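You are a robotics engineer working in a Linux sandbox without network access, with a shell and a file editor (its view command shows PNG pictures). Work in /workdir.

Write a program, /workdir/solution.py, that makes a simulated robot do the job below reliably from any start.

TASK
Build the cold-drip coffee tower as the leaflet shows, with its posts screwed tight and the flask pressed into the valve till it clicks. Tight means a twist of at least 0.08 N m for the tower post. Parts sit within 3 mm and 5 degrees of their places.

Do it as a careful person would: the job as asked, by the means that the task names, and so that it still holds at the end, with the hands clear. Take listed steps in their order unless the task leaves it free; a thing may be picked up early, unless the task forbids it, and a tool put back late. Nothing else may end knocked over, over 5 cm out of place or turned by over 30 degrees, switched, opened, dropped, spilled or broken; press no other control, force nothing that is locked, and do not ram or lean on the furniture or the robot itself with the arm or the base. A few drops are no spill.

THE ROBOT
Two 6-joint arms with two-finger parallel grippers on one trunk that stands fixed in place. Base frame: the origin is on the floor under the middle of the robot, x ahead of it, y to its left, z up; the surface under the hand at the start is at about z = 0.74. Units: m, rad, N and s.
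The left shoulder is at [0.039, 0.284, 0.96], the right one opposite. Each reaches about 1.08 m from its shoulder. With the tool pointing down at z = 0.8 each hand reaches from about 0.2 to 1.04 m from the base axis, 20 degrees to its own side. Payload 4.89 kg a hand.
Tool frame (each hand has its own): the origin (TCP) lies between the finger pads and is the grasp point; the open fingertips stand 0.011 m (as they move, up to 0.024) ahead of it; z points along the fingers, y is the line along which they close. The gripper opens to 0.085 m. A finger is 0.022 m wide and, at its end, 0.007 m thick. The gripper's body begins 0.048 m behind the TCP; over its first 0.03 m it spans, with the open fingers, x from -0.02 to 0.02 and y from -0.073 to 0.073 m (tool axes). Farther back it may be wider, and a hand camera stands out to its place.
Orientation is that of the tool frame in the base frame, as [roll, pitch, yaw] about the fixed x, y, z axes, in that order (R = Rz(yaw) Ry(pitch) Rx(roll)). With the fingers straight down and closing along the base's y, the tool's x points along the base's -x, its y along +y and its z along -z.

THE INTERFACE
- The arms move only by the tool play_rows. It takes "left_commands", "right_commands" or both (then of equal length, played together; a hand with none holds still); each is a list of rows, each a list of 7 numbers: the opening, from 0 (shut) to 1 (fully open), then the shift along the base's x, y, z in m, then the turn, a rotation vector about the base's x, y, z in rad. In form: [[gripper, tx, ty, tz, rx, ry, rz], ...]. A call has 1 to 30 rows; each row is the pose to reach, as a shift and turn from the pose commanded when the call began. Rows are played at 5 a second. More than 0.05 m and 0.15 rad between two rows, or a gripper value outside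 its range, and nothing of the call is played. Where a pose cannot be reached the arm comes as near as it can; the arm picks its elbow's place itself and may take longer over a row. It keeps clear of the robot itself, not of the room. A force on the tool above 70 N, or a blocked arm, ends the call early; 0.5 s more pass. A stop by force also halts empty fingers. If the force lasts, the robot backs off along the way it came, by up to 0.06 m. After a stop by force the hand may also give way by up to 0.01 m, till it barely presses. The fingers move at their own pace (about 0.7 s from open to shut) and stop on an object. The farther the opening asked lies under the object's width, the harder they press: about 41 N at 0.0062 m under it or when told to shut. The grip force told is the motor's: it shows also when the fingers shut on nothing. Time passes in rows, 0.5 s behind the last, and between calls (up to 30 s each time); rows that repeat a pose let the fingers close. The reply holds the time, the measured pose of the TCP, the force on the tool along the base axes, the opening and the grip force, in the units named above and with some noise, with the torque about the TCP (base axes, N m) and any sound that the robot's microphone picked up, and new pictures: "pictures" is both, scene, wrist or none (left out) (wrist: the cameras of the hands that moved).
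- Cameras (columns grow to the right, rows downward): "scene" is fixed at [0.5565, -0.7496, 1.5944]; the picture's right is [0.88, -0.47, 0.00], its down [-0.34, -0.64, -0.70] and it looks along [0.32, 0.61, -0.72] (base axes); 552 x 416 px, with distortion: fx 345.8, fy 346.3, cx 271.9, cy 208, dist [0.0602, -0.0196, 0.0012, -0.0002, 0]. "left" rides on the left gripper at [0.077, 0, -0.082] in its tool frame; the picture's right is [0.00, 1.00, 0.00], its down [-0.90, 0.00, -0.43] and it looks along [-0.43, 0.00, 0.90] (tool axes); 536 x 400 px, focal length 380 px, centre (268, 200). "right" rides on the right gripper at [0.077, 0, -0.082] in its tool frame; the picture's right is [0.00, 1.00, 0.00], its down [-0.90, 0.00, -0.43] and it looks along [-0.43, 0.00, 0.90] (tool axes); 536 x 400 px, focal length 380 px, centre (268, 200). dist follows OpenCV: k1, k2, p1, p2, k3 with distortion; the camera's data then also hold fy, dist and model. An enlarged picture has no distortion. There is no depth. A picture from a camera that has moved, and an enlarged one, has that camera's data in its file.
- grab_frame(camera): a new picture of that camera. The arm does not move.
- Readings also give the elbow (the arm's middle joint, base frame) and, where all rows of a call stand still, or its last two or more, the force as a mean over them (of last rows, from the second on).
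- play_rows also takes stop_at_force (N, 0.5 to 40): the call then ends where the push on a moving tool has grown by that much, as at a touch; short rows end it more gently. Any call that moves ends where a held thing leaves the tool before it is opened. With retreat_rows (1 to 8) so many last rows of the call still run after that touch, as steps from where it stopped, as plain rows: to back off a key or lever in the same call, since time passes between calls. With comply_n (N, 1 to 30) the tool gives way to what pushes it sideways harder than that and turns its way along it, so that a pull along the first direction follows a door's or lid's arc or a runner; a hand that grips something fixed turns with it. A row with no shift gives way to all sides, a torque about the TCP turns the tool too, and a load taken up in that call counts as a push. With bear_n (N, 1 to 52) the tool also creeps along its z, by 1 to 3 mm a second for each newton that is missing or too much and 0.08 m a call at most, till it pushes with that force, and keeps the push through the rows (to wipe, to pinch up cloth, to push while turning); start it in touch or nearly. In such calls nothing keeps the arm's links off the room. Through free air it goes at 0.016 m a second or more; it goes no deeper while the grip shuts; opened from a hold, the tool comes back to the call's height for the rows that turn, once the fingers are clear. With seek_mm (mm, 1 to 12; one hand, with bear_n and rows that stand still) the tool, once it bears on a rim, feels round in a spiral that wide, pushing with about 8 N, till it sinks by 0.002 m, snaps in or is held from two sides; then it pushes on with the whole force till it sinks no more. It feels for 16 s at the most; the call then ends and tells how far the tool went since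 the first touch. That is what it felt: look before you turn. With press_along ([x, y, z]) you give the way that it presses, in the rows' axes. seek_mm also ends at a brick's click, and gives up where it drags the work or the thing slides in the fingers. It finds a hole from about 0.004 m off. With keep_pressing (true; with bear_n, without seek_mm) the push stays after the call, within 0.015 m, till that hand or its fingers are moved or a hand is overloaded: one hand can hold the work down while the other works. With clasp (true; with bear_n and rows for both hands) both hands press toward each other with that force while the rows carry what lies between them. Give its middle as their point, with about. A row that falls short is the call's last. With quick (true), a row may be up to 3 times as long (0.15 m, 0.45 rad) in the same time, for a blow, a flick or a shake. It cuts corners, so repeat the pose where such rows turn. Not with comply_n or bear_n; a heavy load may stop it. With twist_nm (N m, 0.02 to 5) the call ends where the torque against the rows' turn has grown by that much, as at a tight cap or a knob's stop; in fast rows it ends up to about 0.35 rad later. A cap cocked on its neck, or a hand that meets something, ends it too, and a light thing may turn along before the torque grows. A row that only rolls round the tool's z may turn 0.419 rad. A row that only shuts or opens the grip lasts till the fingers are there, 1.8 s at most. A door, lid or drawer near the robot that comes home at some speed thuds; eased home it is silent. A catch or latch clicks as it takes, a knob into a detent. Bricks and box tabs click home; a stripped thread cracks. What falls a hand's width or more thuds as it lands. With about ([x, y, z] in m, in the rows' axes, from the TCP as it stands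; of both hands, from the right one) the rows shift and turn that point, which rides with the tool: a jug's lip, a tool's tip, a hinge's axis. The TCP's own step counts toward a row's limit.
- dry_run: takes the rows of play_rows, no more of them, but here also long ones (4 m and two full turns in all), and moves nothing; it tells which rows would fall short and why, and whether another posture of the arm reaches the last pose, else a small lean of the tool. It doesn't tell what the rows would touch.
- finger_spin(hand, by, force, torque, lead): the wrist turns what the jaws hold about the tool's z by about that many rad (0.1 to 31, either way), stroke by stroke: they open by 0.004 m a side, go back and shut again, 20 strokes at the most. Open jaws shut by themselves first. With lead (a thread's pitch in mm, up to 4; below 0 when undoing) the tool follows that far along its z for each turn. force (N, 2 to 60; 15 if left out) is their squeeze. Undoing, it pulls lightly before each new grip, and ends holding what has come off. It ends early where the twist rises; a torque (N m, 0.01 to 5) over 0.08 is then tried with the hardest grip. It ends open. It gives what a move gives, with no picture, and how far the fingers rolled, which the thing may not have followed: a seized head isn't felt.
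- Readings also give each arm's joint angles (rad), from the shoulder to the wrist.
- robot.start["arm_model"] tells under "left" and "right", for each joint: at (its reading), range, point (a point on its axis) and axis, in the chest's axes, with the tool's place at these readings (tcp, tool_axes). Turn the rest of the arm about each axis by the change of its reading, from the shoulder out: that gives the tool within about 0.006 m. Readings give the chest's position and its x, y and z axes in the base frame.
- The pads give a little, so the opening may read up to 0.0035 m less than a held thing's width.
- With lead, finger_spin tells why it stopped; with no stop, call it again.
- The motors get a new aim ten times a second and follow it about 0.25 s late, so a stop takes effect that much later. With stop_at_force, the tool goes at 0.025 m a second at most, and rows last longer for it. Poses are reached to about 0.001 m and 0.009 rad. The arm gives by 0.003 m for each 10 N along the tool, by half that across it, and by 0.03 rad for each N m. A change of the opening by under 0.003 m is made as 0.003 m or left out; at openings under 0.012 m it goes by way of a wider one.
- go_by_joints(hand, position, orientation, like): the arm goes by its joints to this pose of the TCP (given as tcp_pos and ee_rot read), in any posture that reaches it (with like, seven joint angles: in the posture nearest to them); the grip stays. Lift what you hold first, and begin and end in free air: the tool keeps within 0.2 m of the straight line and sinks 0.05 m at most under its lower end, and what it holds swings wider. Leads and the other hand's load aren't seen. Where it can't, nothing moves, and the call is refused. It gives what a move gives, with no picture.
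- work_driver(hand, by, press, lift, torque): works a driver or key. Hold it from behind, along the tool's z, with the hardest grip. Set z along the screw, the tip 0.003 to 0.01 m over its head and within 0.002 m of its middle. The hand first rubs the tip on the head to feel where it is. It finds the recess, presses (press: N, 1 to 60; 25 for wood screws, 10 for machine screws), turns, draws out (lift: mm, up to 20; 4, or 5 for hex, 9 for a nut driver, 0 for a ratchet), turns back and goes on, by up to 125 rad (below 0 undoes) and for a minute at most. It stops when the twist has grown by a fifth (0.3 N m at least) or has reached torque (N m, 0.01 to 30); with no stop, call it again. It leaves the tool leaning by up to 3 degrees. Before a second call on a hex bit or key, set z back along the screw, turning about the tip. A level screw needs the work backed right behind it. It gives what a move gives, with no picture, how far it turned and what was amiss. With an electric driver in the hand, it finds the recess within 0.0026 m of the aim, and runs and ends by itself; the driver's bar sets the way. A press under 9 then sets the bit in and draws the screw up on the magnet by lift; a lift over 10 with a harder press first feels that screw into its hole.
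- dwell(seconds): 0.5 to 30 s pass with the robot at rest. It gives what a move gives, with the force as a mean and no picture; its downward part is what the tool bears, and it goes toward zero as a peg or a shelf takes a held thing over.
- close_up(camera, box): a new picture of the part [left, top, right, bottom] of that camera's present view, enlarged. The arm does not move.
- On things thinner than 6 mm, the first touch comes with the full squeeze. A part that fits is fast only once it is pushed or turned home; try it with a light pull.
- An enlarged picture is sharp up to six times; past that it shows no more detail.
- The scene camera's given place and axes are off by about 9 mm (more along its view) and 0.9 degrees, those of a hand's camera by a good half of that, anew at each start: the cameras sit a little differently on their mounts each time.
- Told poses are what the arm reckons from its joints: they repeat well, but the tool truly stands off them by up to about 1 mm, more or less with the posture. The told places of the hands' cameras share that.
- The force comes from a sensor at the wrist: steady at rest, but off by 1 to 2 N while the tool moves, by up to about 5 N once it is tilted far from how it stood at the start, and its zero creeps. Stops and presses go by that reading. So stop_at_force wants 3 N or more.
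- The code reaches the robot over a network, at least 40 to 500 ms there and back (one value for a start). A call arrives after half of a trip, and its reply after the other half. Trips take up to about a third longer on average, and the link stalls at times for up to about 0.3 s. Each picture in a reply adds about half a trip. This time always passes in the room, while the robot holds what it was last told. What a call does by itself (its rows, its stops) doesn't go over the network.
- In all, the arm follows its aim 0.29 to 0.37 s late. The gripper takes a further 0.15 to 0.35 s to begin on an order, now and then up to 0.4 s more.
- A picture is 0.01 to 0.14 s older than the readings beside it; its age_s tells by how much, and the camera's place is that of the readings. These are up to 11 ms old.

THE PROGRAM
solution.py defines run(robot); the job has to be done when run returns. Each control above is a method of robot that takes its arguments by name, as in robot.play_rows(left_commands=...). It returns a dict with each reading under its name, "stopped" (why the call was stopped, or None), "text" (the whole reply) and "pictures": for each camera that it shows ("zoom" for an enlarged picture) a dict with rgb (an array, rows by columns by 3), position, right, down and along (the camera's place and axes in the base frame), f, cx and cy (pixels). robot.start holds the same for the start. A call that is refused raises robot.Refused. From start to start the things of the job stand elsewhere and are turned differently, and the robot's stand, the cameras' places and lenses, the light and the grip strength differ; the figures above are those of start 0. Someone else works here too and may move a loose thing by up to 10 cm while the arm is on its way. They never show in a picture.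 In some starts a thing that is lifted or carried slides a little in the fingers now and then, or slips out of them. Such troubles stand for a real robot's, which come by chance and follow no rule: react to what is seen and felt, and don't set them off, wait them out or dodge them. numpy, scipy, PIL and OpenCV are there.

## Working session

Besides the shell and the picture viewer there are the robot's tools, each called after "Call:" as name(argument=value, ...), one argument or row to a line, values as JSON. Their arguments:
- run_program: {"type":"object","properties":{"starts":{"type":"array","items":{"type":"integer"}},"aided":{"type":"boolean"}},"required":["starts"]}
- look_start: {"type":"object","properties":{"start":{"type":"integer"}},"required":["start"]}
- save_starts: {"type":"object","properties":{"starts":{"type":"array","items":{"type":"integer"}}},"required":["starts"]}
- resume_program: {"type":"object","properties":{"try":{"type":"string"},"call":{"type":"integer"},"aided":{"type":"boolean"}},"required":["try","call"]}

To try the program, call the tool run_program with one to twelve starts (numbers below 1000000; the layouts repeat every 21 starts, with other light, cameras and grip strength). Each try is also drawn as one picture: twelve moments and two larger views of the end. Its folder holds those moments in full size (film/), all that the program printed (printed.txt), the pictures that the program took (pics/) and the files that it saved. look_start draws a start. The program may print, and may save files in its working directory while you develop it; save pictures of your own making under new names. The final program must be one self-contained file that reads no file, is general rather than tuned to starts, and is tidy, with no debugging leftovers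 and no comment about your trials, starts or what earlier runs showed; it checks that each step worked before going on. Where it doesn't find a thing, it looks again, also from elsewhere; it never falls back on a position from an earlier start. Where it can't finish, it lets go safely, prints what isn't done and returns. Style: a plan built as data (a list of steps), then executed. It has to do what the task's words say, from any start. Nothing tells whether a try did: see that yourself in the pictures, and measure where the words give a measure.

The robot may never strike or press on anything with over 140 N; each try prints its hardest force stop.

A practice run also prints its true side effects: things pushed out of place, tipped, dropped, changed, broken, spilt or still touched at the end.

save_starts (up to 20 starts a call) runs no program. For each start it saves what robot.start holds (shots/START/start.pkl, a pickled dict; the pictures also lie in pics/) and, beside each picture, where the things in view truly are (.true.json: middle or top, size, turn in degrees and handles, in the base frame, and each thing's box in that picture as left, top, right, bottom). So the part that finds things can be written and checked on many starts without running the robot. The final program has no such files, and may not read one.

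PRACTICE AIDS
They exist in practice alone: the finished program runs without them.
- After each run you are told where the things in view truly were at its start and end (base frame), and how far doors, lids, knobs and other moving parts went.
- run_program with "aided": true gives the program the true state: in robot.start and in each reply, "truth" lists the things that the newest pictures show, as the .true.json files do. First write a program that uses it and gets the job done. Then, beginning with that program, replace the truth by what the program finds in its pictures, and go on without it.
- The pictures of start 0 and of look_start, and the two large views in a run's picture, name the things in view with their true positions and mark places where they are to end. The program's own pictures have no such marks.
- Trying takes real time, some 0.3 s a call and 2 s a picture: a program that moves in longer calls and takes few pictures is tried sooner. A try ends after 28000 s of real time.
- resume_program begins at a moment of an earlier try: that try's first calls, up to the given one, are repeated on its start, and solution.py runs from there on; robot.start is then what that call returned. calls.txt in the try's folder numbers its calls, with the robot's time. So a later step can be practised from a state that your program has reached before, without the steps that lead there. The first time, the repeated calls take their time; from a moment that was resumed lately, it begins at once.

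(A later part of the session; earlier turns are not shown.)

```bash
cd /workdir; sed -n '/== step 10/,$p' runs/031_start28/log.txt | grep -v "true-est" | cut -c1-170 | head -150
```

```text
217/60 == step 10 slide the large holder down the posts t 789.10 cpu 75 MB 282
217/60 take large holder left tilt 25.00 under
221/62 locate large holder [-1.5 0.0 -0.0] tilt 0.00 0.89 0.89 merit 0.89
224/62   width 28.10 force [0.7 1.6 -0.4]
225/63   stands 0.87 [0.5 -0.3 -0.2] 0.87 0.87 0.23 0.44 0.34
228/64   hold 0.89
228/64   tower [0.0 0.0] 0.00 support 0.00 0
228/64   tower [0.0 0.0] 0.00 support 0.00 0
228/64   bearer [0.0 0.0] merit 0.00 0
232/64   lower False [0.1 0.4 167.9] push [0.1 -0.3 0.2]
234/64   lower True [0.0 1.0 134.0] push [-0.6 0.3 2.0]
236/64   lower True [-0.5 0.7 107.7] push [-1.8 1.9 1.2]
239/64   lower False [-0.5 0.7 67.7] push [-0.3 -0.2 0.3]
241/64   lower False [-0.4 1.0 27.6] push [-0.2 -0.3 0.2]
243/64   lower False [-0.7 0.8 8.0] push [0.2 -0.3 0.5]
245/64   lower True [-0.4 0.9 0.5] push [-0.3 -0.2 3.0]
249/65 confirm large holder [-0.5 0.3 -0.0] merit 1.00 1.00 24
249/65 == step 11 put the cup in the large holder t 860.50 cpu 77 MB 282
249/65 take cup right tilt 0.00 under
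253/67 locate cup [-0.0 -0.1 -0.0] tilt 0.00 0.74 0.75 merit 0.75
256/67   width 55.10 force [0.0 -0.4 1.3]
257/68   stands 0.67 [-0.4 0.3 -0.0] 0.67 0.35 0.59 0.28 0.26
260/69   hold 0.63
260/69   tower [0.2 -0.0] 0.06 support 0.79 283
260/69   tower [0.2 -0.0] 0.06 support 0.78 281
260/69   bearer [0.5 0.0] merit 0.96 24
264/69   lower False [0.1 0.4 69.0] push [0.7 0.0 0.1]
266/69   lower False [0.0 0.2 29.1] push [0.0 0.2 0.6]
268/69   lower False [0.4 0.2 7.9] push [0.7 -0.4 0.1]
270/69   lower True [0.8 0.3 0.0] push [0.6 0.2 2.4]
322/70 confirm cup [0.1 -0.0 -0.0] merit 0.65 0.47 158
322/70 == step 12 lay the spreader in the cup t 980.00 cpu 81 MB 282
322/70 take spreader right tilt 0.00 under
325/72 locate spreader [0.4 0.9 0.0] tilt 0.00 1.00 0.97 merit 1.00
328/72   width 11.60 force [0.2 -0.1 1.3]
329/73   stands 0.85 [-0.2 0.2 0.0] 0.85 0.44 0.20 0.18 0.29
332/74   hold 0.81
332/74   tower [-0.1 -0.1] 0.01 support 0.62 387
332/74   tower [-0.1 -0.2] 0.01 support 0.61 386
332/74   bearer [0.6 0.4] merit 0.48 110
336/74   lower False [0.0 -0.9 39.8] push [-0.1 0.4 0.6]
338/74   lower False [0.3 -0.3 7.9] push [0.3 1.0 0.9]
340/74   lower True [0.4 -0.3 -0.3] push [0.1 0.1 3.2]
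344/75 confirm spreader [0.3 -0.2 -0.0] merit 0.89 0.86 59
344/75 == step 13 check the funnel under the cup t 1023.20 cpu 83 MB 282
348/77 inspect 0.53 31 0.64 27 moved 4.12
348/77 == step 14 put the small holder on the posts t 1031.00 cpu 84 MB 282
348/77 take small holder left tilt 0.00 under
352/79 locate small holder [0.1 -0.5 -0.0] tilt 0.00 0.96 0.96 merit 0.96
355/79   width 28.10 force [-0.7 0.5 0.1]
356/80   stands 0.94 [-0.2 0.1 -0.0] 0.94 0.95 0.71 0.40 0.61
359/81   hold 0.57
359/81   tower [0.1 0.2] -0.26 support 0.77 209
359/81   tower [0.1 0.2] -0.37 support 0.76 208
359/81   bearer [0.3 0.2] merit 0.67 84
363/81   lower False [1.0 -0.2 40.7] push [0.2 0.0 0.3]
365/81   lower True [0.3 -0.1 24.6] push [-0.6 0.1 2.4]
368/82   hold 0.58
368/82   tower [0.0 0.1] -0.05 support 0.78 212
368/82   tower [0.0 0.1] -0.07 support 0.77 211
368/82   bearer [0.1 0.2] merit 0.72 78
372/82   lower False [-0.1 0.1 37.5] push [0.2 0.3 0.6]
374/82   lower False [-0.1 0.1 7.9] push [-0.1 0.5 0.5]
376/82   lower True [-0.6 0.2 -0.5] push [0.0 0.3 3.8]
380/83 confirm small holder [-0.6 0.1 -0.0] merit 1.00 1.00 43
380/83 == step 15 cap the first post t 1097.70 cpu 88 MB 282
380/83 take finial right tilt 12.00 over
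385/85 locate finial [-0.1 -0.0 -0.0] tilt 0.00 0.75 0.77 merit 0.77
388/85   width 18.10 force [-0.9 -0.6 -0.1]
389/86   stands 0.94 [-0.0 0.1 -0.0] 0.94 0.34 0.45 0.32 0.48
392/87   hold 0.91
392/87   tower [-0.1 -0.0] 0.15 support 0.87 267
392/87   tower [-0.1 0.0] 0.20 support 0.87 268
392/87   bearer [-0.2 0.3] merit 0.00 11
396/87   lower False [-0.4 0.0 39.3] push [-0.4 -0.2 0.1]
398/87   lower False [-0.6 -0.4 7.9] push [1.1 -0.4 -0.4]
400/87   lower True [-0.1 -0.2 -0.6] push [-0.9 -0.0 2.8]
404/88 confirm finial [0.0 0.2 0.0] merit 0.77 0.70 30
404/88 == step 16 cap the second post t 1149.90 cpu 90 MB 282
404/88 take finial right tilt 25.00 over
407/90 locate finial [-0.4 0.3 -0.0] tilt 0.00 1.00 1.00 merit 1.00
410/90   width 18.10 force [-0.1 -0.2 1.0]
411/91   stands 0.70 [-0.1 0.2 -0.0] 0.70 0.42 0.50 0.33 0.40
414/92   hold 0.82
414/92   tower [0.1 -0.4] 0.00 support 0.95 38
414/92   tower [0.3 -0.6] -0.21 support 1.00 36
414/92   bearer [0.0 0.0] merit 0.00 0
418/92   lower False [-0.6 -0.2 39.5] push [-0.2 0.1 0.7]
420/92   lower False [-0.3 0.0 8.3] push [-0.0 0.0 0.2]
422/92   lower True [-0.4 0.0 -0.4] push [0.4 0.1 3.4]
426/93 confirm finial [-0.0 0.0 -0.0] merit 0.62 0.64 28
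426/93 == step 17 cap the third post t 1195.80 cpu 92 MB 282
426/93 take finial right tilt 12.00 over
430/95 locate finial [-0.4 0.7 -0.0] tilt 0.00 0.73 0.75 merit 0.75
433/95   width 17.50 force [1.000 0.200 1.100]
434/96   stands 0.92 [-0.0 0.1 -0.0] 0.92 0.49 0.40 0.43 0.49
437/97   hold 0.89
437/97   tower [-0.2 0.1] -0.01 support 0.88 257
437/97   tower [-0.2 0.1] -0.02 support 0.88 257
437/97   bearer [-0.0 0.0] merit 0.00 9
441/97   lower False [-0.1 -0.4 40.3] push [0.2 0.1 0.5]
443/97   lower False [-0.3 0.1 9.0] push [-0.6 0.6 3.9]
445/97   lower True [-0.5 0.0 -0.6] push [0.3 -0.2 2.7]
449/98 confirm finial [-0.0 -0.1 -0.0] merit 0.68 0.63 30
449/98 == step 18 put the valve in the small holder t 1246.90 cpu 95 MB 282
449/98 take valve right tilt 12.00 over
454/100 locate valve [0.3 0.5 -0.0] tilt 0.00 0.70 0.72 merit 0.72
457/100   width 37.50 force [0.6 0.3 1.3]
458/101   stands 0.90 [-0.3 -0.0 -0.1] 0.90 0.36 0.23 0.28 0.21
461/102   hold 0.93
461/102   tower [0.1 0.2] -0.10 support 0.78 178
461/102   tower [0.1 0.2] -0.13 support 0.79 175
461/102   bearer [0.3 -0.1] merit 0.88 41
465/102   lower False [0.6 -0.2 39.8] push [-0.0 -0.2 0.6]
467/102   lower False [0.6 -0.0 8.1] push [-0.7 0.1 0.2]
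469/102   lower True [0.6 0.0 -0.3] push [-0.4 0.0 1.4]
473/103 confirm valve [1.2 0.2 -0.0] merit 0.85 0.81 63
473/103 == step 19 check the funnel once more t 1301.90 cpu 98 MB 282
477/105 inspect 0.53 29 0.83 24 moved 2.81
477/105 == step 20 press the flask into the valve till it clicks t 1311.90 cpu 98 MB 282
477/105 take flask right tilt 25.00 over
481/107 locate flask [-0.4 0.6 0.0] tilt 0.00 0.78 0.78 merit 0.78
484/107   width 46.70 force [-0.2 0.1 0.8]
485/108   stands 0.63 [-0.3 0.1 -0.2] 0.63 0.36 0.25 0.20 0.31
488/109   hold 0.67
488/109   tower [-0.1 -0.1] -0.03 support 0.49 86
488/109   tower [-0.3 0.2] -0.24 support 0.43 88
488/109   bearer [0.0 0.0] merit 0.00 0
492/109   lower False [-0.1 -0.1 39.2] push [-0.5 0.7 0.3]
494/109   lower True [-0.1 -0.1 17.5] push [-0.3 0.3 -0.4]
496/109   lower False [-0.4 0.1 7.8] push [0.0 0.3 -0.2]
498/109   lower True [-0.3 -0.1 1.4] push [0.2 0.7 3.4]
499/109   press [0.680 0.029 1.050] [-0.8 -0.1 4.4] 46.70 None
500/109   press [0.680 0.029 1.050] [-0.7 -0.1 6.3] 46.70 None
501/109   press [0.680 0.029 1.050] [-0.5 0.1 8.1] 46.70 None
502/109   press [0.680 0.029 1.050] [-0.1 0.4 12.0] 46.70 None
503/109   press [0.681 0.029 1.050] [-1.3 0.0 13.6] 46.70 None
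504/109   press [0.680 0.029 1.050] [-0.3 1.0 15.8] 46.70 None
505/109   press [0.681 0.030 1.050] [-1.1 0.9 17.4] 46.70 None
506/109   press [0.681 0.030 1.049] [-1.0 -0.3 20.5] 46.70 None
507/109   press [0.681 0.030 1.048] [-0.2 1.3 21.0] 46.70 snap
508/109   press [0.682 0.030 1.048] [0.4 1.8 22.8] 46.70 None
509/109   press [0.682 0.030 1.046] [-1.5 0.5 19.9] 46.70 None
510/109   press [0.681 0.030 1.046] [0.3 -0.3 22.8] 46.70 None
511/109   press [0.682 0.030 1.046] [-1.3 0.4 24.6] 46.70 None
512/109   press [0.682 0.030 1.046] [0.3 -0.3 27.8] 46.70 None
513/109   press [0.682 0.030 1.046] [-0.4 -0.8 29.7] 46.70 None
518/110 confirm flask [0.2 -0.1 0.0] merit 0.37 0.13 181
520/111   tower [0.3 0.1] 0.20 support 0.57 450
520/111   tower [0.3 0.1] 0.32 support 0.57 449
```

```bash
cd /workdir; cat runs/032_start48/printed.txt; ls runs/032_start48; ls runs/032_start48/film; sed -n '60,175p' runs/032_start48/calls.txt | cut -c1-150
```

```text
stand the first post in its hole: the post has turned in the fingers
while getting clear: the post slipped out of the fingers
stand the second post in its hole: the post is not where it was
calls.txt
film
film.png
pics
printed.txt
solution.py
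00_0s.png
01_38s.png
02_79s.png
03_123s.png
04_188s.png
05_266s.png
06_335s.png
07_533s.png
08_791s.png
09_1089s.png
10_1273s.png
11_1472s.png
60 192.8 s play_rows
61 194.8 s play_rows
62 196.4 s play_rows
63 198.8 s play_rows
64 210.9 s play_rows
65 216.4 s play_rows
66 217.4 s play_rows
67 218.6 s play_rows
68 220.9 s play_rows
69 224.4 s play_rows
70 228.7 s play_rows
71 232.8 s play_rows
72 235.2 s play_rows
73 237.2 s play_rows
74 238.2 s play_rows
75 251.2 s play_rows
76 253.0 s play_rows
77 254.2 s play_rows
78 255.7 s play_rows
79 259.9 s play_rows
80 261.5 s play_rows
81 262.4 s play_rows
82 265.9 s play_rows
83 271.0 s play_rows
84 272.0 s play_rows
85 273.5 s play_rows
86 274.7 s play_rows
87 279.9 s play_rows
88 280.9 s play_rows
89 282.5 s play_rows
90 284.5 s play_rows
91 286.4 s play_rows
92 288.8 s play_rows
93 290.8 s play_rows
94 291.8 s play_rows
95 294.4 s play_rows
96 295.4 s play_rows
97 299.1 s play_rows
98 300.0 s play_rows
99 302.9 s play_rows
100 303.9 s play_rows
101 307.0 s play_rows
102 308.0 s play_rows
103 317.8 s play_rows
104 318.8 s play_rows
105 320.0 s play_rows
106 321.5 s play_rows
107 325.5 s play_rows
108 327.0 s play_rows
109 328.0 s play_rows
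110 329.9 s play_rows
111 335.5 s play_rows
112 336.4 s play_rows
113 338.4 s play_rows
114 339.4 s play_rows
115 341.4 s play_rows
116 342.6 s play_rows
117 346.1 s play_rows
118 347.9 s play_rows
119 349.3 s play_rows
120 350.6 s play_rows
121 352.7 s play_rows
122 354.1 s play_rows
123 355.5 s play_rows
124 357.0 s play_rows
125 359.4 s play_rows
126 360.4 s play_rows
127 362.4 s play_rows
128 365.6 s play_rows
129 428.7 s finger_spin
130 453.9 s finger_spin
131 455.9 s play_rows
132 458.1 s play_rows
133 459.1 s play_rows
134 465.0 s play_rows
135 466.0 s play_rows
136 467.2 s play_rows
137 469.5 s play_rows
138 470.5 s play_rows
139 473.4 s play_rows
140 474.3 s play_rows
141 479.1 s play_rows
142 480.0 s play_rows
143 483.1 s play_rows
144 484.1 s play_rows
145 489.2 s play_rows
146 493.9 s play_rows
147 494.9 s play_rows
148 501.0 s play_rows
149 502.0 s play_rows
150 503.2 s play_rows
151 504.7 s play_rows
152 508.6 s play_rows
153 510.4 s play_rows
154 511.4 s play_rows
155 513.9 s play_rows
156 518.3 s play_rows
157 519.3 s play_rows
158 520.9 s play_rows
159 522.1 s play_rows
160 525.9 s play_rows
161 527.9 s play_rows
162 529.3 s play_rows
163 530.7 s play_rows
164 532.6 s play_rows
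165 534.0 s play_rows
166 535.4 s play_rows
167 537.0 s play_rows
168 539.3 s play_rows
169 540.3 s play_rows
170 542.6 s play_rows
171 544.4 s play_rows
172 618.6 s finger_spin
173 620.4 s play_rows
174 623.2 s play_rows
175 624.2 s play_rows
```

```bash
cd /workdir; ls runs/032_start48/pics/*.png | sed 's/.*\///' | sed -n '25,75p' | tr '\n' ' '; cat lib.py | head -50; cat ed.py; cat mk.sh
```

```text
069_right.png 074_right.png 078_right.png 088_right.png 089_left.png 098_left.png 101_right.png 102_left.png 106_left.png 110_left.png 115_left.png 121_left.png 123_left.png 126_left.png 128_left.png 130_left.png 133_right.png 134_left.png 138_left.png 142_left.png 144_left.png 157_left.png 166_left.png 168_right.png 169_left.png 171_left.png 173_left.png 176_left.png 178_left.png 181_left.png 183_right.png 184_left.png 189_left.png 192_left.png 205_left.png 212_left.png 215_right.png 216_left.png 220_left.png 223_left.png 236_left.png 243_left.png 245_right.png 246_left.png 250_left.png 253_left.png 258_left.png 270_left.png 273_left.png 274_right.png 279_right.png import glob
for f in sorted(glob.glob('/workdir/src/*.py')): exec(compile(open(f).read(),f,'exec'))
exec(open('/workdir/dev.py').read())
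np.set_printoptions(suppress=True,linewidth=160,precision=3)
import json,os
def pic_view(f,arms,width=0.085):
    j=json.load(open(f[:-4]+'.json')); side=f[:-4].split('_')[-1]; a=arms[side]
    cam=Pose(np.array(j['position']),Rotation.from_matrix(np.array([j['right'],j['down'],j['along']]).T).as_matrix())
    a.pose=cam@CAMERA.inverse(); a.width=width; j['rgb']=cv2.imread(f)[...,::-1].copy()
    v=View(a,j); v.raw=j['rgb']; v.name=f.split('/')[-1][:-4]; return v
def pic_files(d): return [f for f in sorted(glob.glob(d+'/pics/*.png')) if not f.split('/')[-1].startswith('000')]
def sub(f,a,b,n=1):
    s=open(f).read(); assert s.count(a)>=1,(f,a); open(f,'w').write(s.replace(a,b) if n==0 else s.replace(a,b,n))
def between(f,a,b,new):
    s=open(f).read(); i=s.index(a); j=s.index(b,i) if b else len(s); open(f,'w').write(s[:i]+new+s[j:])
import glob
A,B,C,D,E,F,G,H,I,J=sorted(glob.glob('/workdir/src/*.py'))[:10]
#!/bin/bash
# ./mk.sh [state.pkl] : dev build (with optional resume state).  ./mk.sh final : tidy build
cd /workdir
if [ "$1" = final ]; then ./build.sh src/*.py; sed -i '/# DEV$/d' solution.py; python3 -m py_compile solution.py; exit; fi
: > v/resume.py
[ -n "$1" ] && python3 -c "import base64,sys;print('RESUME=%r'%base64.b64encode(open('$1','rb').read()).decode())" > v/resume.py
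[ -f tweak.py ] && cat tweak.py >> v/resume.py
./build.sh src/*.py dev.py v/resume.py
```

```bash
cd /workdir; export OMP_NUM_THREADS=1; rm -f v/a.png; cat > v/sh.py <<'E'
import sys,cv2,numpy as np,json,glob
d=sys.argv[1]; lo,hi=map(int,sys.argv[2].split('-')); w=int(sys.argv[3]) if len(sys.argv)>3 else 330
ims=[]
for f in sorted(glob.glob(d+'/pics/*.png')):
    n=int(f.split('/')[-1][:3])
    if lo<=n<=hi:
        j=json.load(open(f[:-4]+'.json')); im=cv2.resize(cv2.imread(f)[::-1,::-1],(w,w*400//536),interpolation=cv2.INTER_AREA)
        cv2.putText(im,f.split('/')[-1][:-4],(3,14),0,0.5,(0,255,255),2); ims.append(im); print(n,np.round(j['position'],3),np.round(j['along'],2),j.get('time_s',''))
c=4; h=ims[0].shape[0]; M=np.zeros(((len(ims)+c-1)//c*h,c*w,3),np.uint8)
for k,i in enumerate(ims): M[k//c*h:k//c*h+h,k%c*w:k%c*w+w]=i
cv2.imwrite('v/a.png',M)
E
python3 v/sh.py runs/032_start48 102-144 300; cat runs/032_start48/pics/110_left.json | head -c 600
```

```text
102 [0.924 0.303 1.188] [ 0.11  0.12 -0.99] 
106 [0.955 0.338 1.122] [ 0.11  0.12 -0.99] 
110 [ 0.66  -0.061  1.216] [ 0.16  0.04 -0.99] 
115 [0.954 0.337 1.178] [ 0.12  0.12 -0.99] 
121 [0.848 0.326 1.158] [-0.  0. -1.] 
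123 [0.611 0.326 1.085] [ 0.56 -0.   -0.83] 
126 [0.655 0.313 1.034] [ 0.29  0.   -0.96] 
128 [0.799 0.328 0.995] [-0.4   0.4  -0.82] 
130 [0.776 0.535 0.995] [-0.22 -0.52 -0.83] 
133 [ 0.39  -0.644  1.156] [ 0.48  0.76 -0.44] 
134 [0.676 0.451 0.881] [ 0.34 -0.69 -0.64] 
138 [0.691 0.421 0.808] [ 0.34 -0.69 -0.64] 
142 [ 0.593 -0.072  1.033] [ 0.63  0.1  -0.77] 
144 [ 0.589 -0.074  1.031] [ 0.65  0.1  -0.75] 
{"position": [0.6602, -0.0609, 1.2163], "right": [0.2538, -0.9673, -0.0005], "down": [-0.9542, -0.2503, -0.1637], "along": [0.1583, 0.0421, -0.9865], "f": 380.3, "cx": 268.0, "cy": 200.0, "age_s": 0.031}
```

View /workdir/v/a.png

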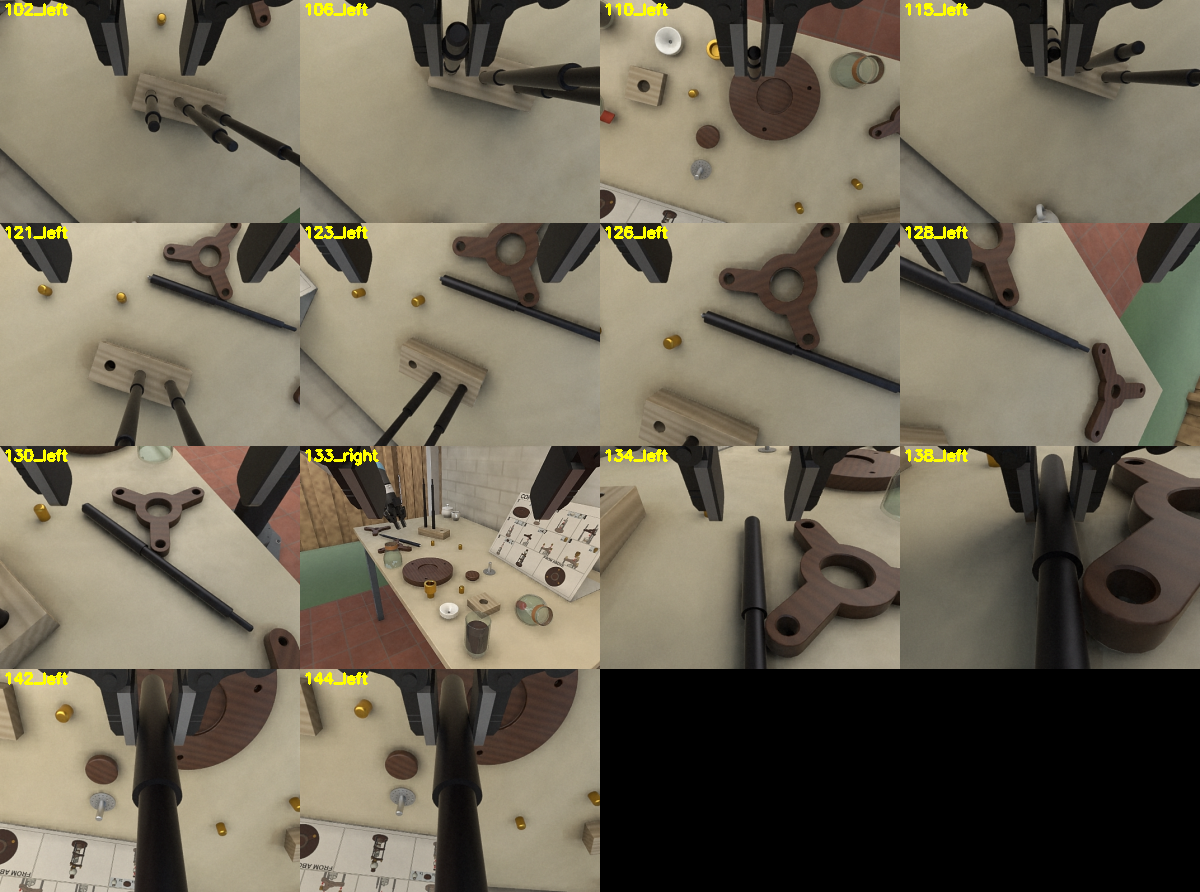

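```bash
cd /workdir; cat src/d*
```

```text
# ---------------------------------------------------------------- pictures

# Lowest and highest log brightness, red less green and blue less green, each beside the table's own.
COLOURS = {
    'table': [(-0.55, 0.3), (-0.022, 0.022), (-0.045, 0.045)],
    'pine': [(-0.8, -0.12), (0.035, 0.1), (-0.12, 0.01)],
    'wood': [(-1.45, -0.45), (0.1, 0.3), (-0.12, 0.14)],
    'hole': [(-3.0, -0.95), (0.0, 0.45), (-0.2, 0.2)],
    'black': [(-3.0, -0.65), (-0.12, 0.06), (-0.05, 0.3)],
    'step': [(-3.0, -0.9), (-0.08, 0.08), (-0.05, 0.25)],
    'grounds': [(-1.4, -0.65), (-0.02, 0.16), (-0.03, 0.12)],
    'glass': [(-0.65, -0.06), (-0.14, -0.04), (-0.08, 0.05)],
    'tan': [(-1.0, -0.15), (0.1, 0.33), (-0.35, -0.06)],
    'red': [(-1.1, -0.2), (0.36, 1.0), (-0.2, 0.1)],
    'brass': [(-1.6, 0.2), (0.05, 0.45), (-1.6, -0.35)],
    'white': [(-0.4, 0.7), (-0.09, -0.02), (0.08, 0.18)],
    'steel': [(-0.6, 0.7), (-0.1, -0.01), (0.08, 0.24)],
}
COLOUR_BLUR = np.float32([0.15, 0.02, 0.03])
CONTRAST = np.array([[1 / 3, 1 / 3, 1 / 3], [2, -2, 0], [0, -1.5, 1.5]]).T


def likeness(tones, colour):
    low, high = np.float32(COLOURS[colour]).T
    return np.exp(-((np.maximum(0, np.maximum(low - tones, tones - high)) / COLOUR_BLUR) ** 2).sum(-1))


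def tones_of(rgb):
    red, green, blue = np.moveaxis(np.log(rgb + 8), -1, 0)
    return np.stack([(red + green + blue) / 3, red - green, blue - green], -1)


def sampled(image, pixels):
    return cv2.remap(image, np.float32(pixels), None, cv2.INTER_LINEAR, borderMode=cv2.BORDER_REPLICATE)


class View:
    """A picture of a hand camera, with its colours told beside the table's."""

    def __init__(self, arm, picture):
        self.arm, self.tool, self.width = arm, arm.pose, arm.width
        self.focal, self.centre = picture['f'], np.array([picture['cx'], picture['cy']]) - 0.5
        self.size = np.array(picture['rgb'].shape[1::-1])
        self.rgb = cv2.GaussianBlur(picture['rgb'].astype(np.float32), (0, 0), 0.7)
        tones, self.shades = tones_of(self.rgb), {}
        if arm.table_tint is None:
            arm.table_tint = np.median(tones[90:280, 130:-130, 1:], axis=(0, 1))
        bare = (np.abs(tones[..., 1:] - arm.table_tint) < [0.035, 0.06]).all(-1) & (tones[..., 0] > 4.2)
        self.table = np.median(tones[bare][::7], 0) if bare.sum() > 15000 else np.float32([4.9, *arm.table_tint])

    @property
    def camera(self):
        return self.tool @ self.arm.mount

    @cached_property
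    def unblocked(self):
        pixels = np.indices(self.size // 4).T.reshape(-1, 2) * 4 + 1.5
        free = self.shows(self.camera.p + self.rays(pixels)).reshape(self.size[::-1] // 4)
        return cv2.resize(free.astype(np.float32), tuple(self.size)) > 0.9

    def shade(self, colour):
        """How much each pixel is like the colour."""
        if colour not in self.shades:
            match = likeness(tones_of(self.rgb) - self.table, colour) * self.unblocked
            self.shades[colour] = cv2.convertScaleAbs(match, alpha=255)
        return self.shades[colour] / np.float32(255)

    def project(self, points):
        local = self.camera.inverse().place(points)
        return self.focal * local[:, :2] / np.maximum(local[:, 2:], 1e-3) + self.centre

    def sample(self, image, points):
        columns, rows = self.project(points.reshape(-1, 3)).round().clip(0, self.size - 1).astype(int).T
        return image[rows, columns].reshape(points.shape[:-1] + image.shape[2:]).astype(np.float32)

    def rays(self, pixels):
        return np.c_[(pixels - self.centre) / self.focal, np.ones(len(pixels))] @ self.camera.R.T

    def at_height(self, pixels, z):
        rays, eye = self.rays(pixels), self.camera.p
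        return eye + rays * (z - eye[2]) / np.minimum(rays[:, 2:], -1e-3)

    def shows(self, points):
        """Which points lie inside the picture and not behind the fingers."""
        pixels = self.project(points)
        inside = (pixels > 4).all(1) & (pixels < self.size - 5).all(1)
        eye = self.arm.mount.p
        rays = self.tool.inverse().place(points) - eye
        across = np.abs(rays[:, 0]).clip(1e-6)
        leave = np.minimum((fingertip(self.width) + 0.003 - eye[2]) / rays[:, 2].clip(1e-6), (eye[0] + 0.013) / across)
        first, last = eye + rays * ((eye[0] - 0.013) / across)[:, None], eye + rays * np.minimum(leave, 1)[:, None]
        blocked = (last[:, 0] < 0.013) & (np.abs(last[:, 1]) > self.width / 2 - 0.0015)
        return inside & ~(blocked & (np.abs(first[:, 1]) < self.width / 2 + 0.014 + 0.7 * np.abs(first[:, 2] - 0.02)))

    def lacks(self, thing):
        """Whether the table shows bare where the thing should be."""
        bare = [self.sample(self.shade('table'), points) * (1 - self.sample(self.shade(colour), points))
                for colour, probes in thing.kind.probes.items() for points in [thing.pose.place(probes)]]
        return np.concatenate(bare).mean() > 0.65

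    def hulls(self, things):
        """The outline of each solid in view, by its corners as points of the part and as pixels."""
        found, eye = [], self.camera.inverse()
        for thing in things:
            for solid in thing.kind.solids:
                local = (eye @ thing.pose).place(solid.points)
                ahead = local[:, 2] > 0.025
                pixels = self.focal * local[ahead, :2] / local[ahead, 2:] + self.centre
                if len(pixels) > 2 and (pixels.max(0) > 0).all() and (pixels.min(0) < self.size).all():
                    corners = cv2.convexHull(pixels.astype(np.float32), returnPoints=False)[:, 0]
                    found.append((thing, solid, solid.points[ahead][corners], pixels[corners]))
        return found

    def cover(self, hulls, grow):
        mask = np.zeros(self.size[::-1], np.uint8)
        for *_, pixels in hulls:
            cv2.fillConvexPoly(mask, (pixels * 8).round().astype(np.int32), 1, shift=3)
        return cv2.dilate(mask, np.ones((2 * grow + 1,) * 2)) > 0

    def outline(self, thing, hulls):
        """Points of the part on its visible outline, with their normals and colours."""
        hulls = [hull for hull in hulls if hull[1].colour]
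        for _, solid, corners, pixels in [hull for hull in hulls if hull[0] is thing]:
            sides = np.roll(pixels, -1, 0) - pixels
            ends = np.r_[0, np.cumsum(norm(sides, axis=1))]
            along = np.linspace(1e-6, ends[-1], int(np.clip(ends[-1] / 4, 20, 200)), endpoint=False)
            side = np.searchsorted(ends, along) - 1
            share = ((along - ends[side]) / (ends[side + 1] - ends[side]))[:, None]
            points = corners[side] * (1 - share) + np.roll(corners, -1, 0)[side] * share
            placed = thing.pose.place(points)
            spots, clear = self.project(placed), self.shows(placed)
            for other, piece, _, border in hulls:
                if piece.colour in ('hole', 'step', 'glass') or other is thing and (piece is solid or piece.colour == 'tan'):
                    continue
                over = overlapped(spots, border)
                if piece.colour != solid.colour and over.any():
                    over &= placed[:, 2] < other.pose.place(piece.points)[:, 2].max() - 0.001
                clear &= ~over
            if clear.any():
                normals = sides[side, ::-1] * [1, -1] / norm(sides[side], axis=1)[:, None]
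                yield points[clear], normals[clear], solid.colour

    def edges(self, spots, normals, colour, reach):
        """Where the colour ends along each normal, how clear that edge is, and how well its colour fits."""
        offsets = np.arange(-reach - 3, reach + 3.1, 0.5)
        across = np.array([-1, 0, 1])[:, None, None, None] * (normals[:, None, ::-1] * [1, -1])
        grid = spots[:, None] + offsets[:, None] * normals[:, None] + across
        rgb = np.mean([sampled(self.rgb, lines) for lines in grid], 0)
        change = gaussian_filter1d(rgb, 1.0, axis=1, order=1) / (rgb.mean((1, 2), keepdims=True) + 8)
        slope = norm(change @ CONTRAST, axis=2)
        match = likeness(tones_of(rgb) - self.table, colour)
        ending = np.maximum(match[:, 1:-11], match[:, 3:-9]) * (1 - 0.6 * match[:, 10:-2])
        peak = (slope[:, 6:-6] >= slope[:, 5:-7]) & (slope[:, 6:-6] >= slope[:, 7:-5])
        merit = peak * np.sqrt(slope[:, 6:-6]) * (0.15 + ending) / (1 + 0.5 * (offsets[6:-6] / reach) ** 2)
        best, rows = merit.argmax(1), np.arange(len(spots))
        before, here, after = (slope[rows, best + k] for k in (5, 6, 7))
        found = offsets[best + 6] + 0.25 * np.clip((before - after) / (before + after - 2 * here - 1e-9), -2, 2)
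        clarity = peak[rows, best] * np.minimum(here / 0.02, 1)
        return spots + found[:, None] * normals, clarity, 0.15 + 0.85 * ending[rows, best]


def overlapped(spots, border, margin=2.0):
    """Which pixels lie in or close to a convex polygon."""
    if (spots.min(0) > border.max(0) + margin).any() or (spots.max(0) < border.min(0) - margin).any():
        return np.zeros(len(spots), bool)
    normals = (np.roll(border, -1, 0) - border)[:, ::-1] * [1, -1]
    normals /= norm(normals, axis=1)[:, None] + 1e-9
    return (spots @ normals.T - (border * normals).sum(1)).max(1) < margin


# ---------------------------------------------------------------- fitting parts to their outlines

FIRM = 1e-6
ANY_WAY = [0.02, 0.02, 0.005, 0.15, 0.15, 0.15]
MOUNT_SPREAD = [0.004] * 3 + [0.007] * 3


@dataclass
class Body:
    """Things that move as one, by about the spread: a shift and a turn in the frame `about`."""
    things: list
    spread: list
    about: Pose
    marks: int = 0
    support: float = 0
    snugness: float = 0

    @property
    def found(self):
        """Enough of its outline was in view, and lay on edges of the right colour."""
        return self.marks >= 12 and self.support > 0.3

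    @property
    def merit(self):
        """How well the outline fits, also where glass or a mirroring side has taken on another colour."""
        return (self.support + self.snugness) / 2 * (self.marks >= 12)


def loose_body(thing):
    """A part that can slide and turn on the table."""
    round_and_upright = not thing.kind.sides and abs(thing.pose.axis[2]) > 0.9999
    return Body([thing], [0.02, 0.02, FIRM, FIRM, FIRM, FIRM if round_and_upright else 0.25], Pose(thing.middle))


def fit(bodies, views, others=(), reaches=(8, 4, 2), arms=()):
    """Moves the bodies, and the cameras of these arms on their mounts, till outlines and edges agree."""
    everything = {*others, *(thing for body in bodies for thing in body.things)}
    prior = np.ravel([body.spread for body in bodies] + [MOUNT_SPREAD] * len(arms)) ** -2.0
    moved = np.zeros(len(prior))
    for reach in reaches:
        marks = []
        for view in views:
            hulls = view.hulls(everything)
            marks += [(index, view, thing, points, normals,
                       *view.edges(view.project(thing.pose.place(points)), normals, colour, reach))
                      for index, body in enumerate(bodies) for thing in body.things
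                      for points, normals, colour in view.outline(thing, hulls)]
        for scale in (reach, reach / 2, reach / 3, reach / 4):
            curve, pull, hits = np.diag(prior), prior * moved, [[] for _ in bodies]
            for index, view, thing, points, normals, edges, clarity, hue in marks:
                misses, slopes = misfit(view, thing.pose.place(points), normals, edges, bodies[index].about)
                blocks = [index] + [len(bodies) + k for k, arm in enumerate(arms) if arm is view.arm]
                unknowns = (6 * np.array(blocks)[:, None] + np.arange(6)).ravel()
                slopes, weights = slopes[:, :len(unknowns)], clarity * hue / (1 + (misses / scale) ** 2)
                curve[np.ix_(unknowns, unknowns)] += slopes.T @ (slopes * weights[:, None])
                pull[unknowns] += slopes.T @ (weights * misses)
                hits[index].extend(np.c_[(np.abs(misses) < 1.5) & (clarity * hue > 0.35), (np.abs(misses) < 1) * clarity])
            step = -np.linalg.solve(curve, pull)
            moved += step
            changes = [Pose(change[:3], turn(change[3:])) for change in step.reshape(-1, 6)]
            for body, change, hit in zip(bodies, changes, hits):
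                body.marks, (body.support, body.snugness) = len(hit), np.mean(hit or [(0, 0)], 0)
                for thing in body.things:
                    thing.pose = body.about @ change @ body.about.inverse() @ thing.pose
            for arm, change in zip(arms, changes[len(bodies):]):
                arm.mount = arm.mount @ change
    return bodies[0]


def misfit(view, placed, normals, edges, about):
    """The pixels by which the points miss their edges, and how that changes as they or the camera move."""
    camera = view.camera
    local = camera.inverse().place(placed)
    flat = local[:, :2] / local[:, 2:]
    slope = np.c_[normals, -(normals * flat).sum(1)] * view.focal / local[:, 2:]
    pull = slope @ camera.R.T @ about.R
    misses = ((view.focal * flat + view.centre - edges) * normals).sum(1)
    return misses, np.c_[pull, np.cross(about.inverse().place(placed), pull), -slope, -np.cross(local, slope)]


# ---------------------------------------------------------------- watching a part in the fingers

class Imprint:
    """The contrast across the outline of a part just taken. It stays the same as long as the part stays put."""

    def __init__(self, view, hold, kind):
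        thing = Thing(kind, view.tool @ hold)
        marks = list(view.outline(thing, view.hulls([thing])))
        points, normals = (np.vstack([mark[k] for mark in marks]) for k in (0, 1))
        self.points, self.normals = (values[::len(values) // 120 + 1] for values in (points, normals))
        self.hold, self.first, self.agreement = hold, next(self.profiles(view, stacked([hold]))), 1

    def profiles(self, view, holds):
        spots = view.project((view.tool @ holds).place(self.points).reshape(-1, 3)).reshape(len(holds.p), -1, 1, 2)
        tones, across = np.log(view.rgb + 20) @ np.float32(CONTRAST), np.arange(-7, 8)[:, None] * self.normals[:, None]
        for places in spots:
            strips = sampled(tones, places + across)
            steps = np.sqrt(norm(strips[:, 2:] - strips[:, :-2], axis=-1))
            steps -= steps.mean(1, keepdims=True)
            steps /= norm(steps, axis=1, keepdims=True) + 0.2
            yield steps.ravel() / (norm(steps) + 1e-9)

    def match(self, view, holds):
        """How alike the picture is for each hold, made a little less by its distance from the last one."""
        some = self.points[::10]
        distances = norm(holds.place(some) - self.hold.place(some), axis=-1).mean(1)
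        return np.array([profile @ self.first for profile in self.profiles(view, holds)]) - 8 * distances

    def follow(self, view):
        """The part's move in the tool's frame since the last picture: a slide down and a swing about the pads."""
        before, self.agreement = self.hold, self.match(view, stacked([self.hold]))[0]
        if self.agreement < 0.7:
            pads, random = (fingertip(view.width) - 0.008) * UP, np.random.default_rng(0)
            slides, angles = combinations(np.arange(0, 0.024, 0.0008), np.arange(-60, 61) * 0.005)
            holds = Pose(pads - slides[:, None] * view.tool.R[2] * [1, 0, 1], pitched(angles)) @ before.shifted(-pads)
            for scale in (0.0008, 0.0005, 0.0003, 0.0002):
                best = holds[np.argsort(-self.match(view, holds))[:6].repeat(50)]
                moves = random.normal(0, scale, (300, 3)) * (np.arange(300) % 50 > 0)[:, None]
                holds = Pose(pads + moves * [1, 0, 1], pitched(10 * moves[:, 1])) @ best.shifted(-pads)
            scores = self.match(view, holds)
            if scores.max() > max(self.agreement + 0.07, 0.25):
                self.hold, self.agreement = holds[scores.argmax()], scores.max()
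        return self.hold @ before.inverse()


# ---------------------------------------------------------------- searching for parts

WAYS = np.array([level(angle) for angle in np.arange(12) * np.pi / 6])


class Search:
    """Weighs where the colours that the known things leave unexplained speak for a kind of part."""

    def __init__(self, kind, views, known, fallen=False):
        self.kind, self.views, self.known, self.fallen = kind, views, known, fallen
        self.colours, self.probes = list(kind.probes), list(kind.probes.values())
        self.maps = [self.weigh_pixels(view) for view in views]
        self.random = np.random.default_rng(len(known) + len(views))

    def weigh_pixels(self, view):
        """Layers: the evidence for each colour, whether it counts, whether it's free, whether it's in view."""
        hulls = view.hulls(self.known)
        covered, explained = view.cover(hulls, 3), np.zeros(view.size[::-1], bool)
        for colour in {solid.colour for _, solid, *_ in hulls} - {None, 'step'}:
            explained |= view.cover([hull for hull in hulls if hull[1].colour == colour], 3) & (view.shade(colour) > 0.1)
        any_own = np.max([view.shade(colour) for colour in self.colours], 0)
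        counts = view.unblocked & (~covered | ~explained & (any_own > 0.5))
        evidence = [counts * (np.maximum(view.shade(colour), 0.6 * any_own) - view.shade('table') * (1 - any_own))
                    for colour in self.colours]
        free = np.maximum(np.maximum(view.shade('table'), view.shade('pine')), covered & view.unblocked)
        return np.dstack(evidence + [counts, free, view.unblocked]).astype(np.float16)

    def summed(self, points):
        return sum(view.sample(layers, points) for view, layers in zip(self.views, self.maps)).mean(1)

    def evidence(self, poses):
        """From -1 for bare table to 1 for the part's own colours, and how many views' worth speak of it."""
        sums = [self.summed(poses.place(probes))[:, [layer, -3]] for layer, probes in enumerate(self.probes)]
        total, count = np.average(sums, 0, [len(probes) for probes in self.probes]).T
        return total / (count + 1e-6), count

    def score(self, poses):
        """The evidence, made less by few views and by a place that isn't surrounded by the table."""
        skin = poses.place(self.kind.skin)
        middle = skin.mean(1, keepdims=True)
        around = middle + WAYS * (((skin - middle) @ WAYS.T).max(1)[..., None] + 0.02)
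        free, whole = self.summed(around * [1, 1, 0] + TABLE * UP)[:, -2:].T
        value, count = self.evidence(poses)
        return value * count / (count + 0.5) * np.minimum(1, 0.1 + 1.5 * free / (whole + 0.1))

    def guesses(self, stances):
        """Poses that put some point of the part on some pixel of its colour, small patches included."""
        count, random = max(500, 6000 * self.fallen // len(self.views) // len(self.probes)), self.random
        for view, layers in zip(self.views, self.maps):
            for layer, probes in enumerate(self.probes):
                likely = cv2.erode((layers[..., layer] > 0.7).astype(np.uint8), np.ones((2, 2)))
                _, labels, stats, _ = cv2.connectedComponentsWithStats(likely)
                rows, columns = np.nonzero(likely & (stats[labels, 4] > 12))
                if len(rows):
                    chances = stats[labels[rows, columns], 4] ** -0.7
                    pixels = random.choice(np.c_[columns, rows], count, p=chances / chances.sum())
                    spins = Pose(np.zeros(3)).spun(random.uniform(0, 2 * np.pi, count))
                    poses = spins @ stacked(stances)[random.integers(len(stances), size=count)]
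                    points = (poses @ Pose(random.choice(probes, count))).p
                    yield poses.shifted(view.at_height(pixels, points[:, 2:]) - points)

    def polish(self, thing):
        """Tries ever smaller moves on the table, or in all ways for a fallen part, and keeps the best."""
        size = max(self.kind.radius, self.kind.height / 2)
        for scale in (0.012, 0.008, 0.006, 0.004, 0.003, 0.002):
            shifts, turns, slides = self.random.normal(0, scale, (3, 150, 3)) * (np.arange(150) > 0)[:, None]
            shifts = shifts * [1, 1, self.fallen / 2] + slides[:, :1] * thing.pose.axis * [1, 1, 0] * size / 0.04
            turns = turns * [self.fallen / 2, self.fallen / 2, 1.5] / size
            poses = Pose(thing.middle + shifts, turn(turns)) @ thing.pose.shifted(-thing.middle)
            thing.pose = poses[self.score(poses).argmax()]

    def refit(self, thing, stances):
        """Fits the outline, in one of the stances if that does about as well as a free pose."""
        if self.kind.sides:
            fit([loose_body(thing)], self.views, self.known, (12, 6))
            poses = thing.pose.spun(np.linspace(-np.pi, np.pi, 120) / self.kind.sides)
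            thing.pose = poses[gaussian_filter1d(self.evidence(poses)[0], 2, mode='wrap').argmax()]
        if not self.fallen and thing.pose.tilt < 0.01:
            return fit([loose_body(thing)], self.views, self.known)
        free = fit([Body([thing], ANY_WAY, Pose(thing.middle))], self.views, self.known, (12, 8, 4, 2))
        pose, gap = thing.settled(stances)
        rest = Thing(self.kind, pose)
        body = fit([loose_body(rest)], self.views, self.known, (6, 4, 2))
        if body.support < free.support * (0.75 if gap < 0.006 else 1):
            return replace(free, support=0.85 * free.support)
        thing.pose = rest.pose
        return body

    def candidates(self, stances, is_possible):
        """Rough poses, the likeliest first. A fallen part is also tried end for end."""
        batches = list(self.guesses(stances)) or [stacked(stances)]
        scores = np.concatenate([self.score(batch) for batch in batches])
        poses = Pose(np.vstack([batch.p for batch in batches]), np.vstack([batch.R for batch in batches]))
        poses = poses[np.argsort(-scores)[:600]]
        middles, scores = (poses @ Pose(self.kind.middle)).p, self.score(poses) * is_possible(self.kind, poses)
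        while scores.max() > 0.1:
            first = scores.argmax()
            thing = Thing(self.kind, poses[first])
            self.polish(thing)
            yield scores[first], thing.pose
            if self.fallen and not self.kind.sides:
                yield scores[first], thing.pose @ Pose(self.kind.height * UP, FINGERS_DOWN)
            scores[(norm(middles - middles[first], axis=1) < 0.02) & (poses.axis @ poses.axis[first] > 0.9)] = 0

    def best(self, stances, is_possible, others=(), least=0.3):
        """The part that fits best, in one of the stances or else near one of the other poses. None if none fits."""
        best, merit = None, 0
        for rough, pose in islice(self.candidates(stances * 3 + list(others), is_possible), 12 if self.fallen else 5):
            if rough < 0.8 * merit:
                break
            thing = Thing(self.kind, pose)
            body = self.refit(thing, stances)
            score = self.score(stacked([thing.pose]))[0] * is_possible(self.kind, stacked([thing.pose]))[0]
            STATE.get('tell') and print('   cand', round(rough, 2), thing.middle, np.degrees(thing.pose.tilt).round(), 'score %.2f support %.2f' % (score, body.support), body.marks)  # DEV
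            if body.marks >= 12 and body.support > least and score > 0.25 and score * body.support > merit:
                best, merit = thing, score * body.support
        return best
```

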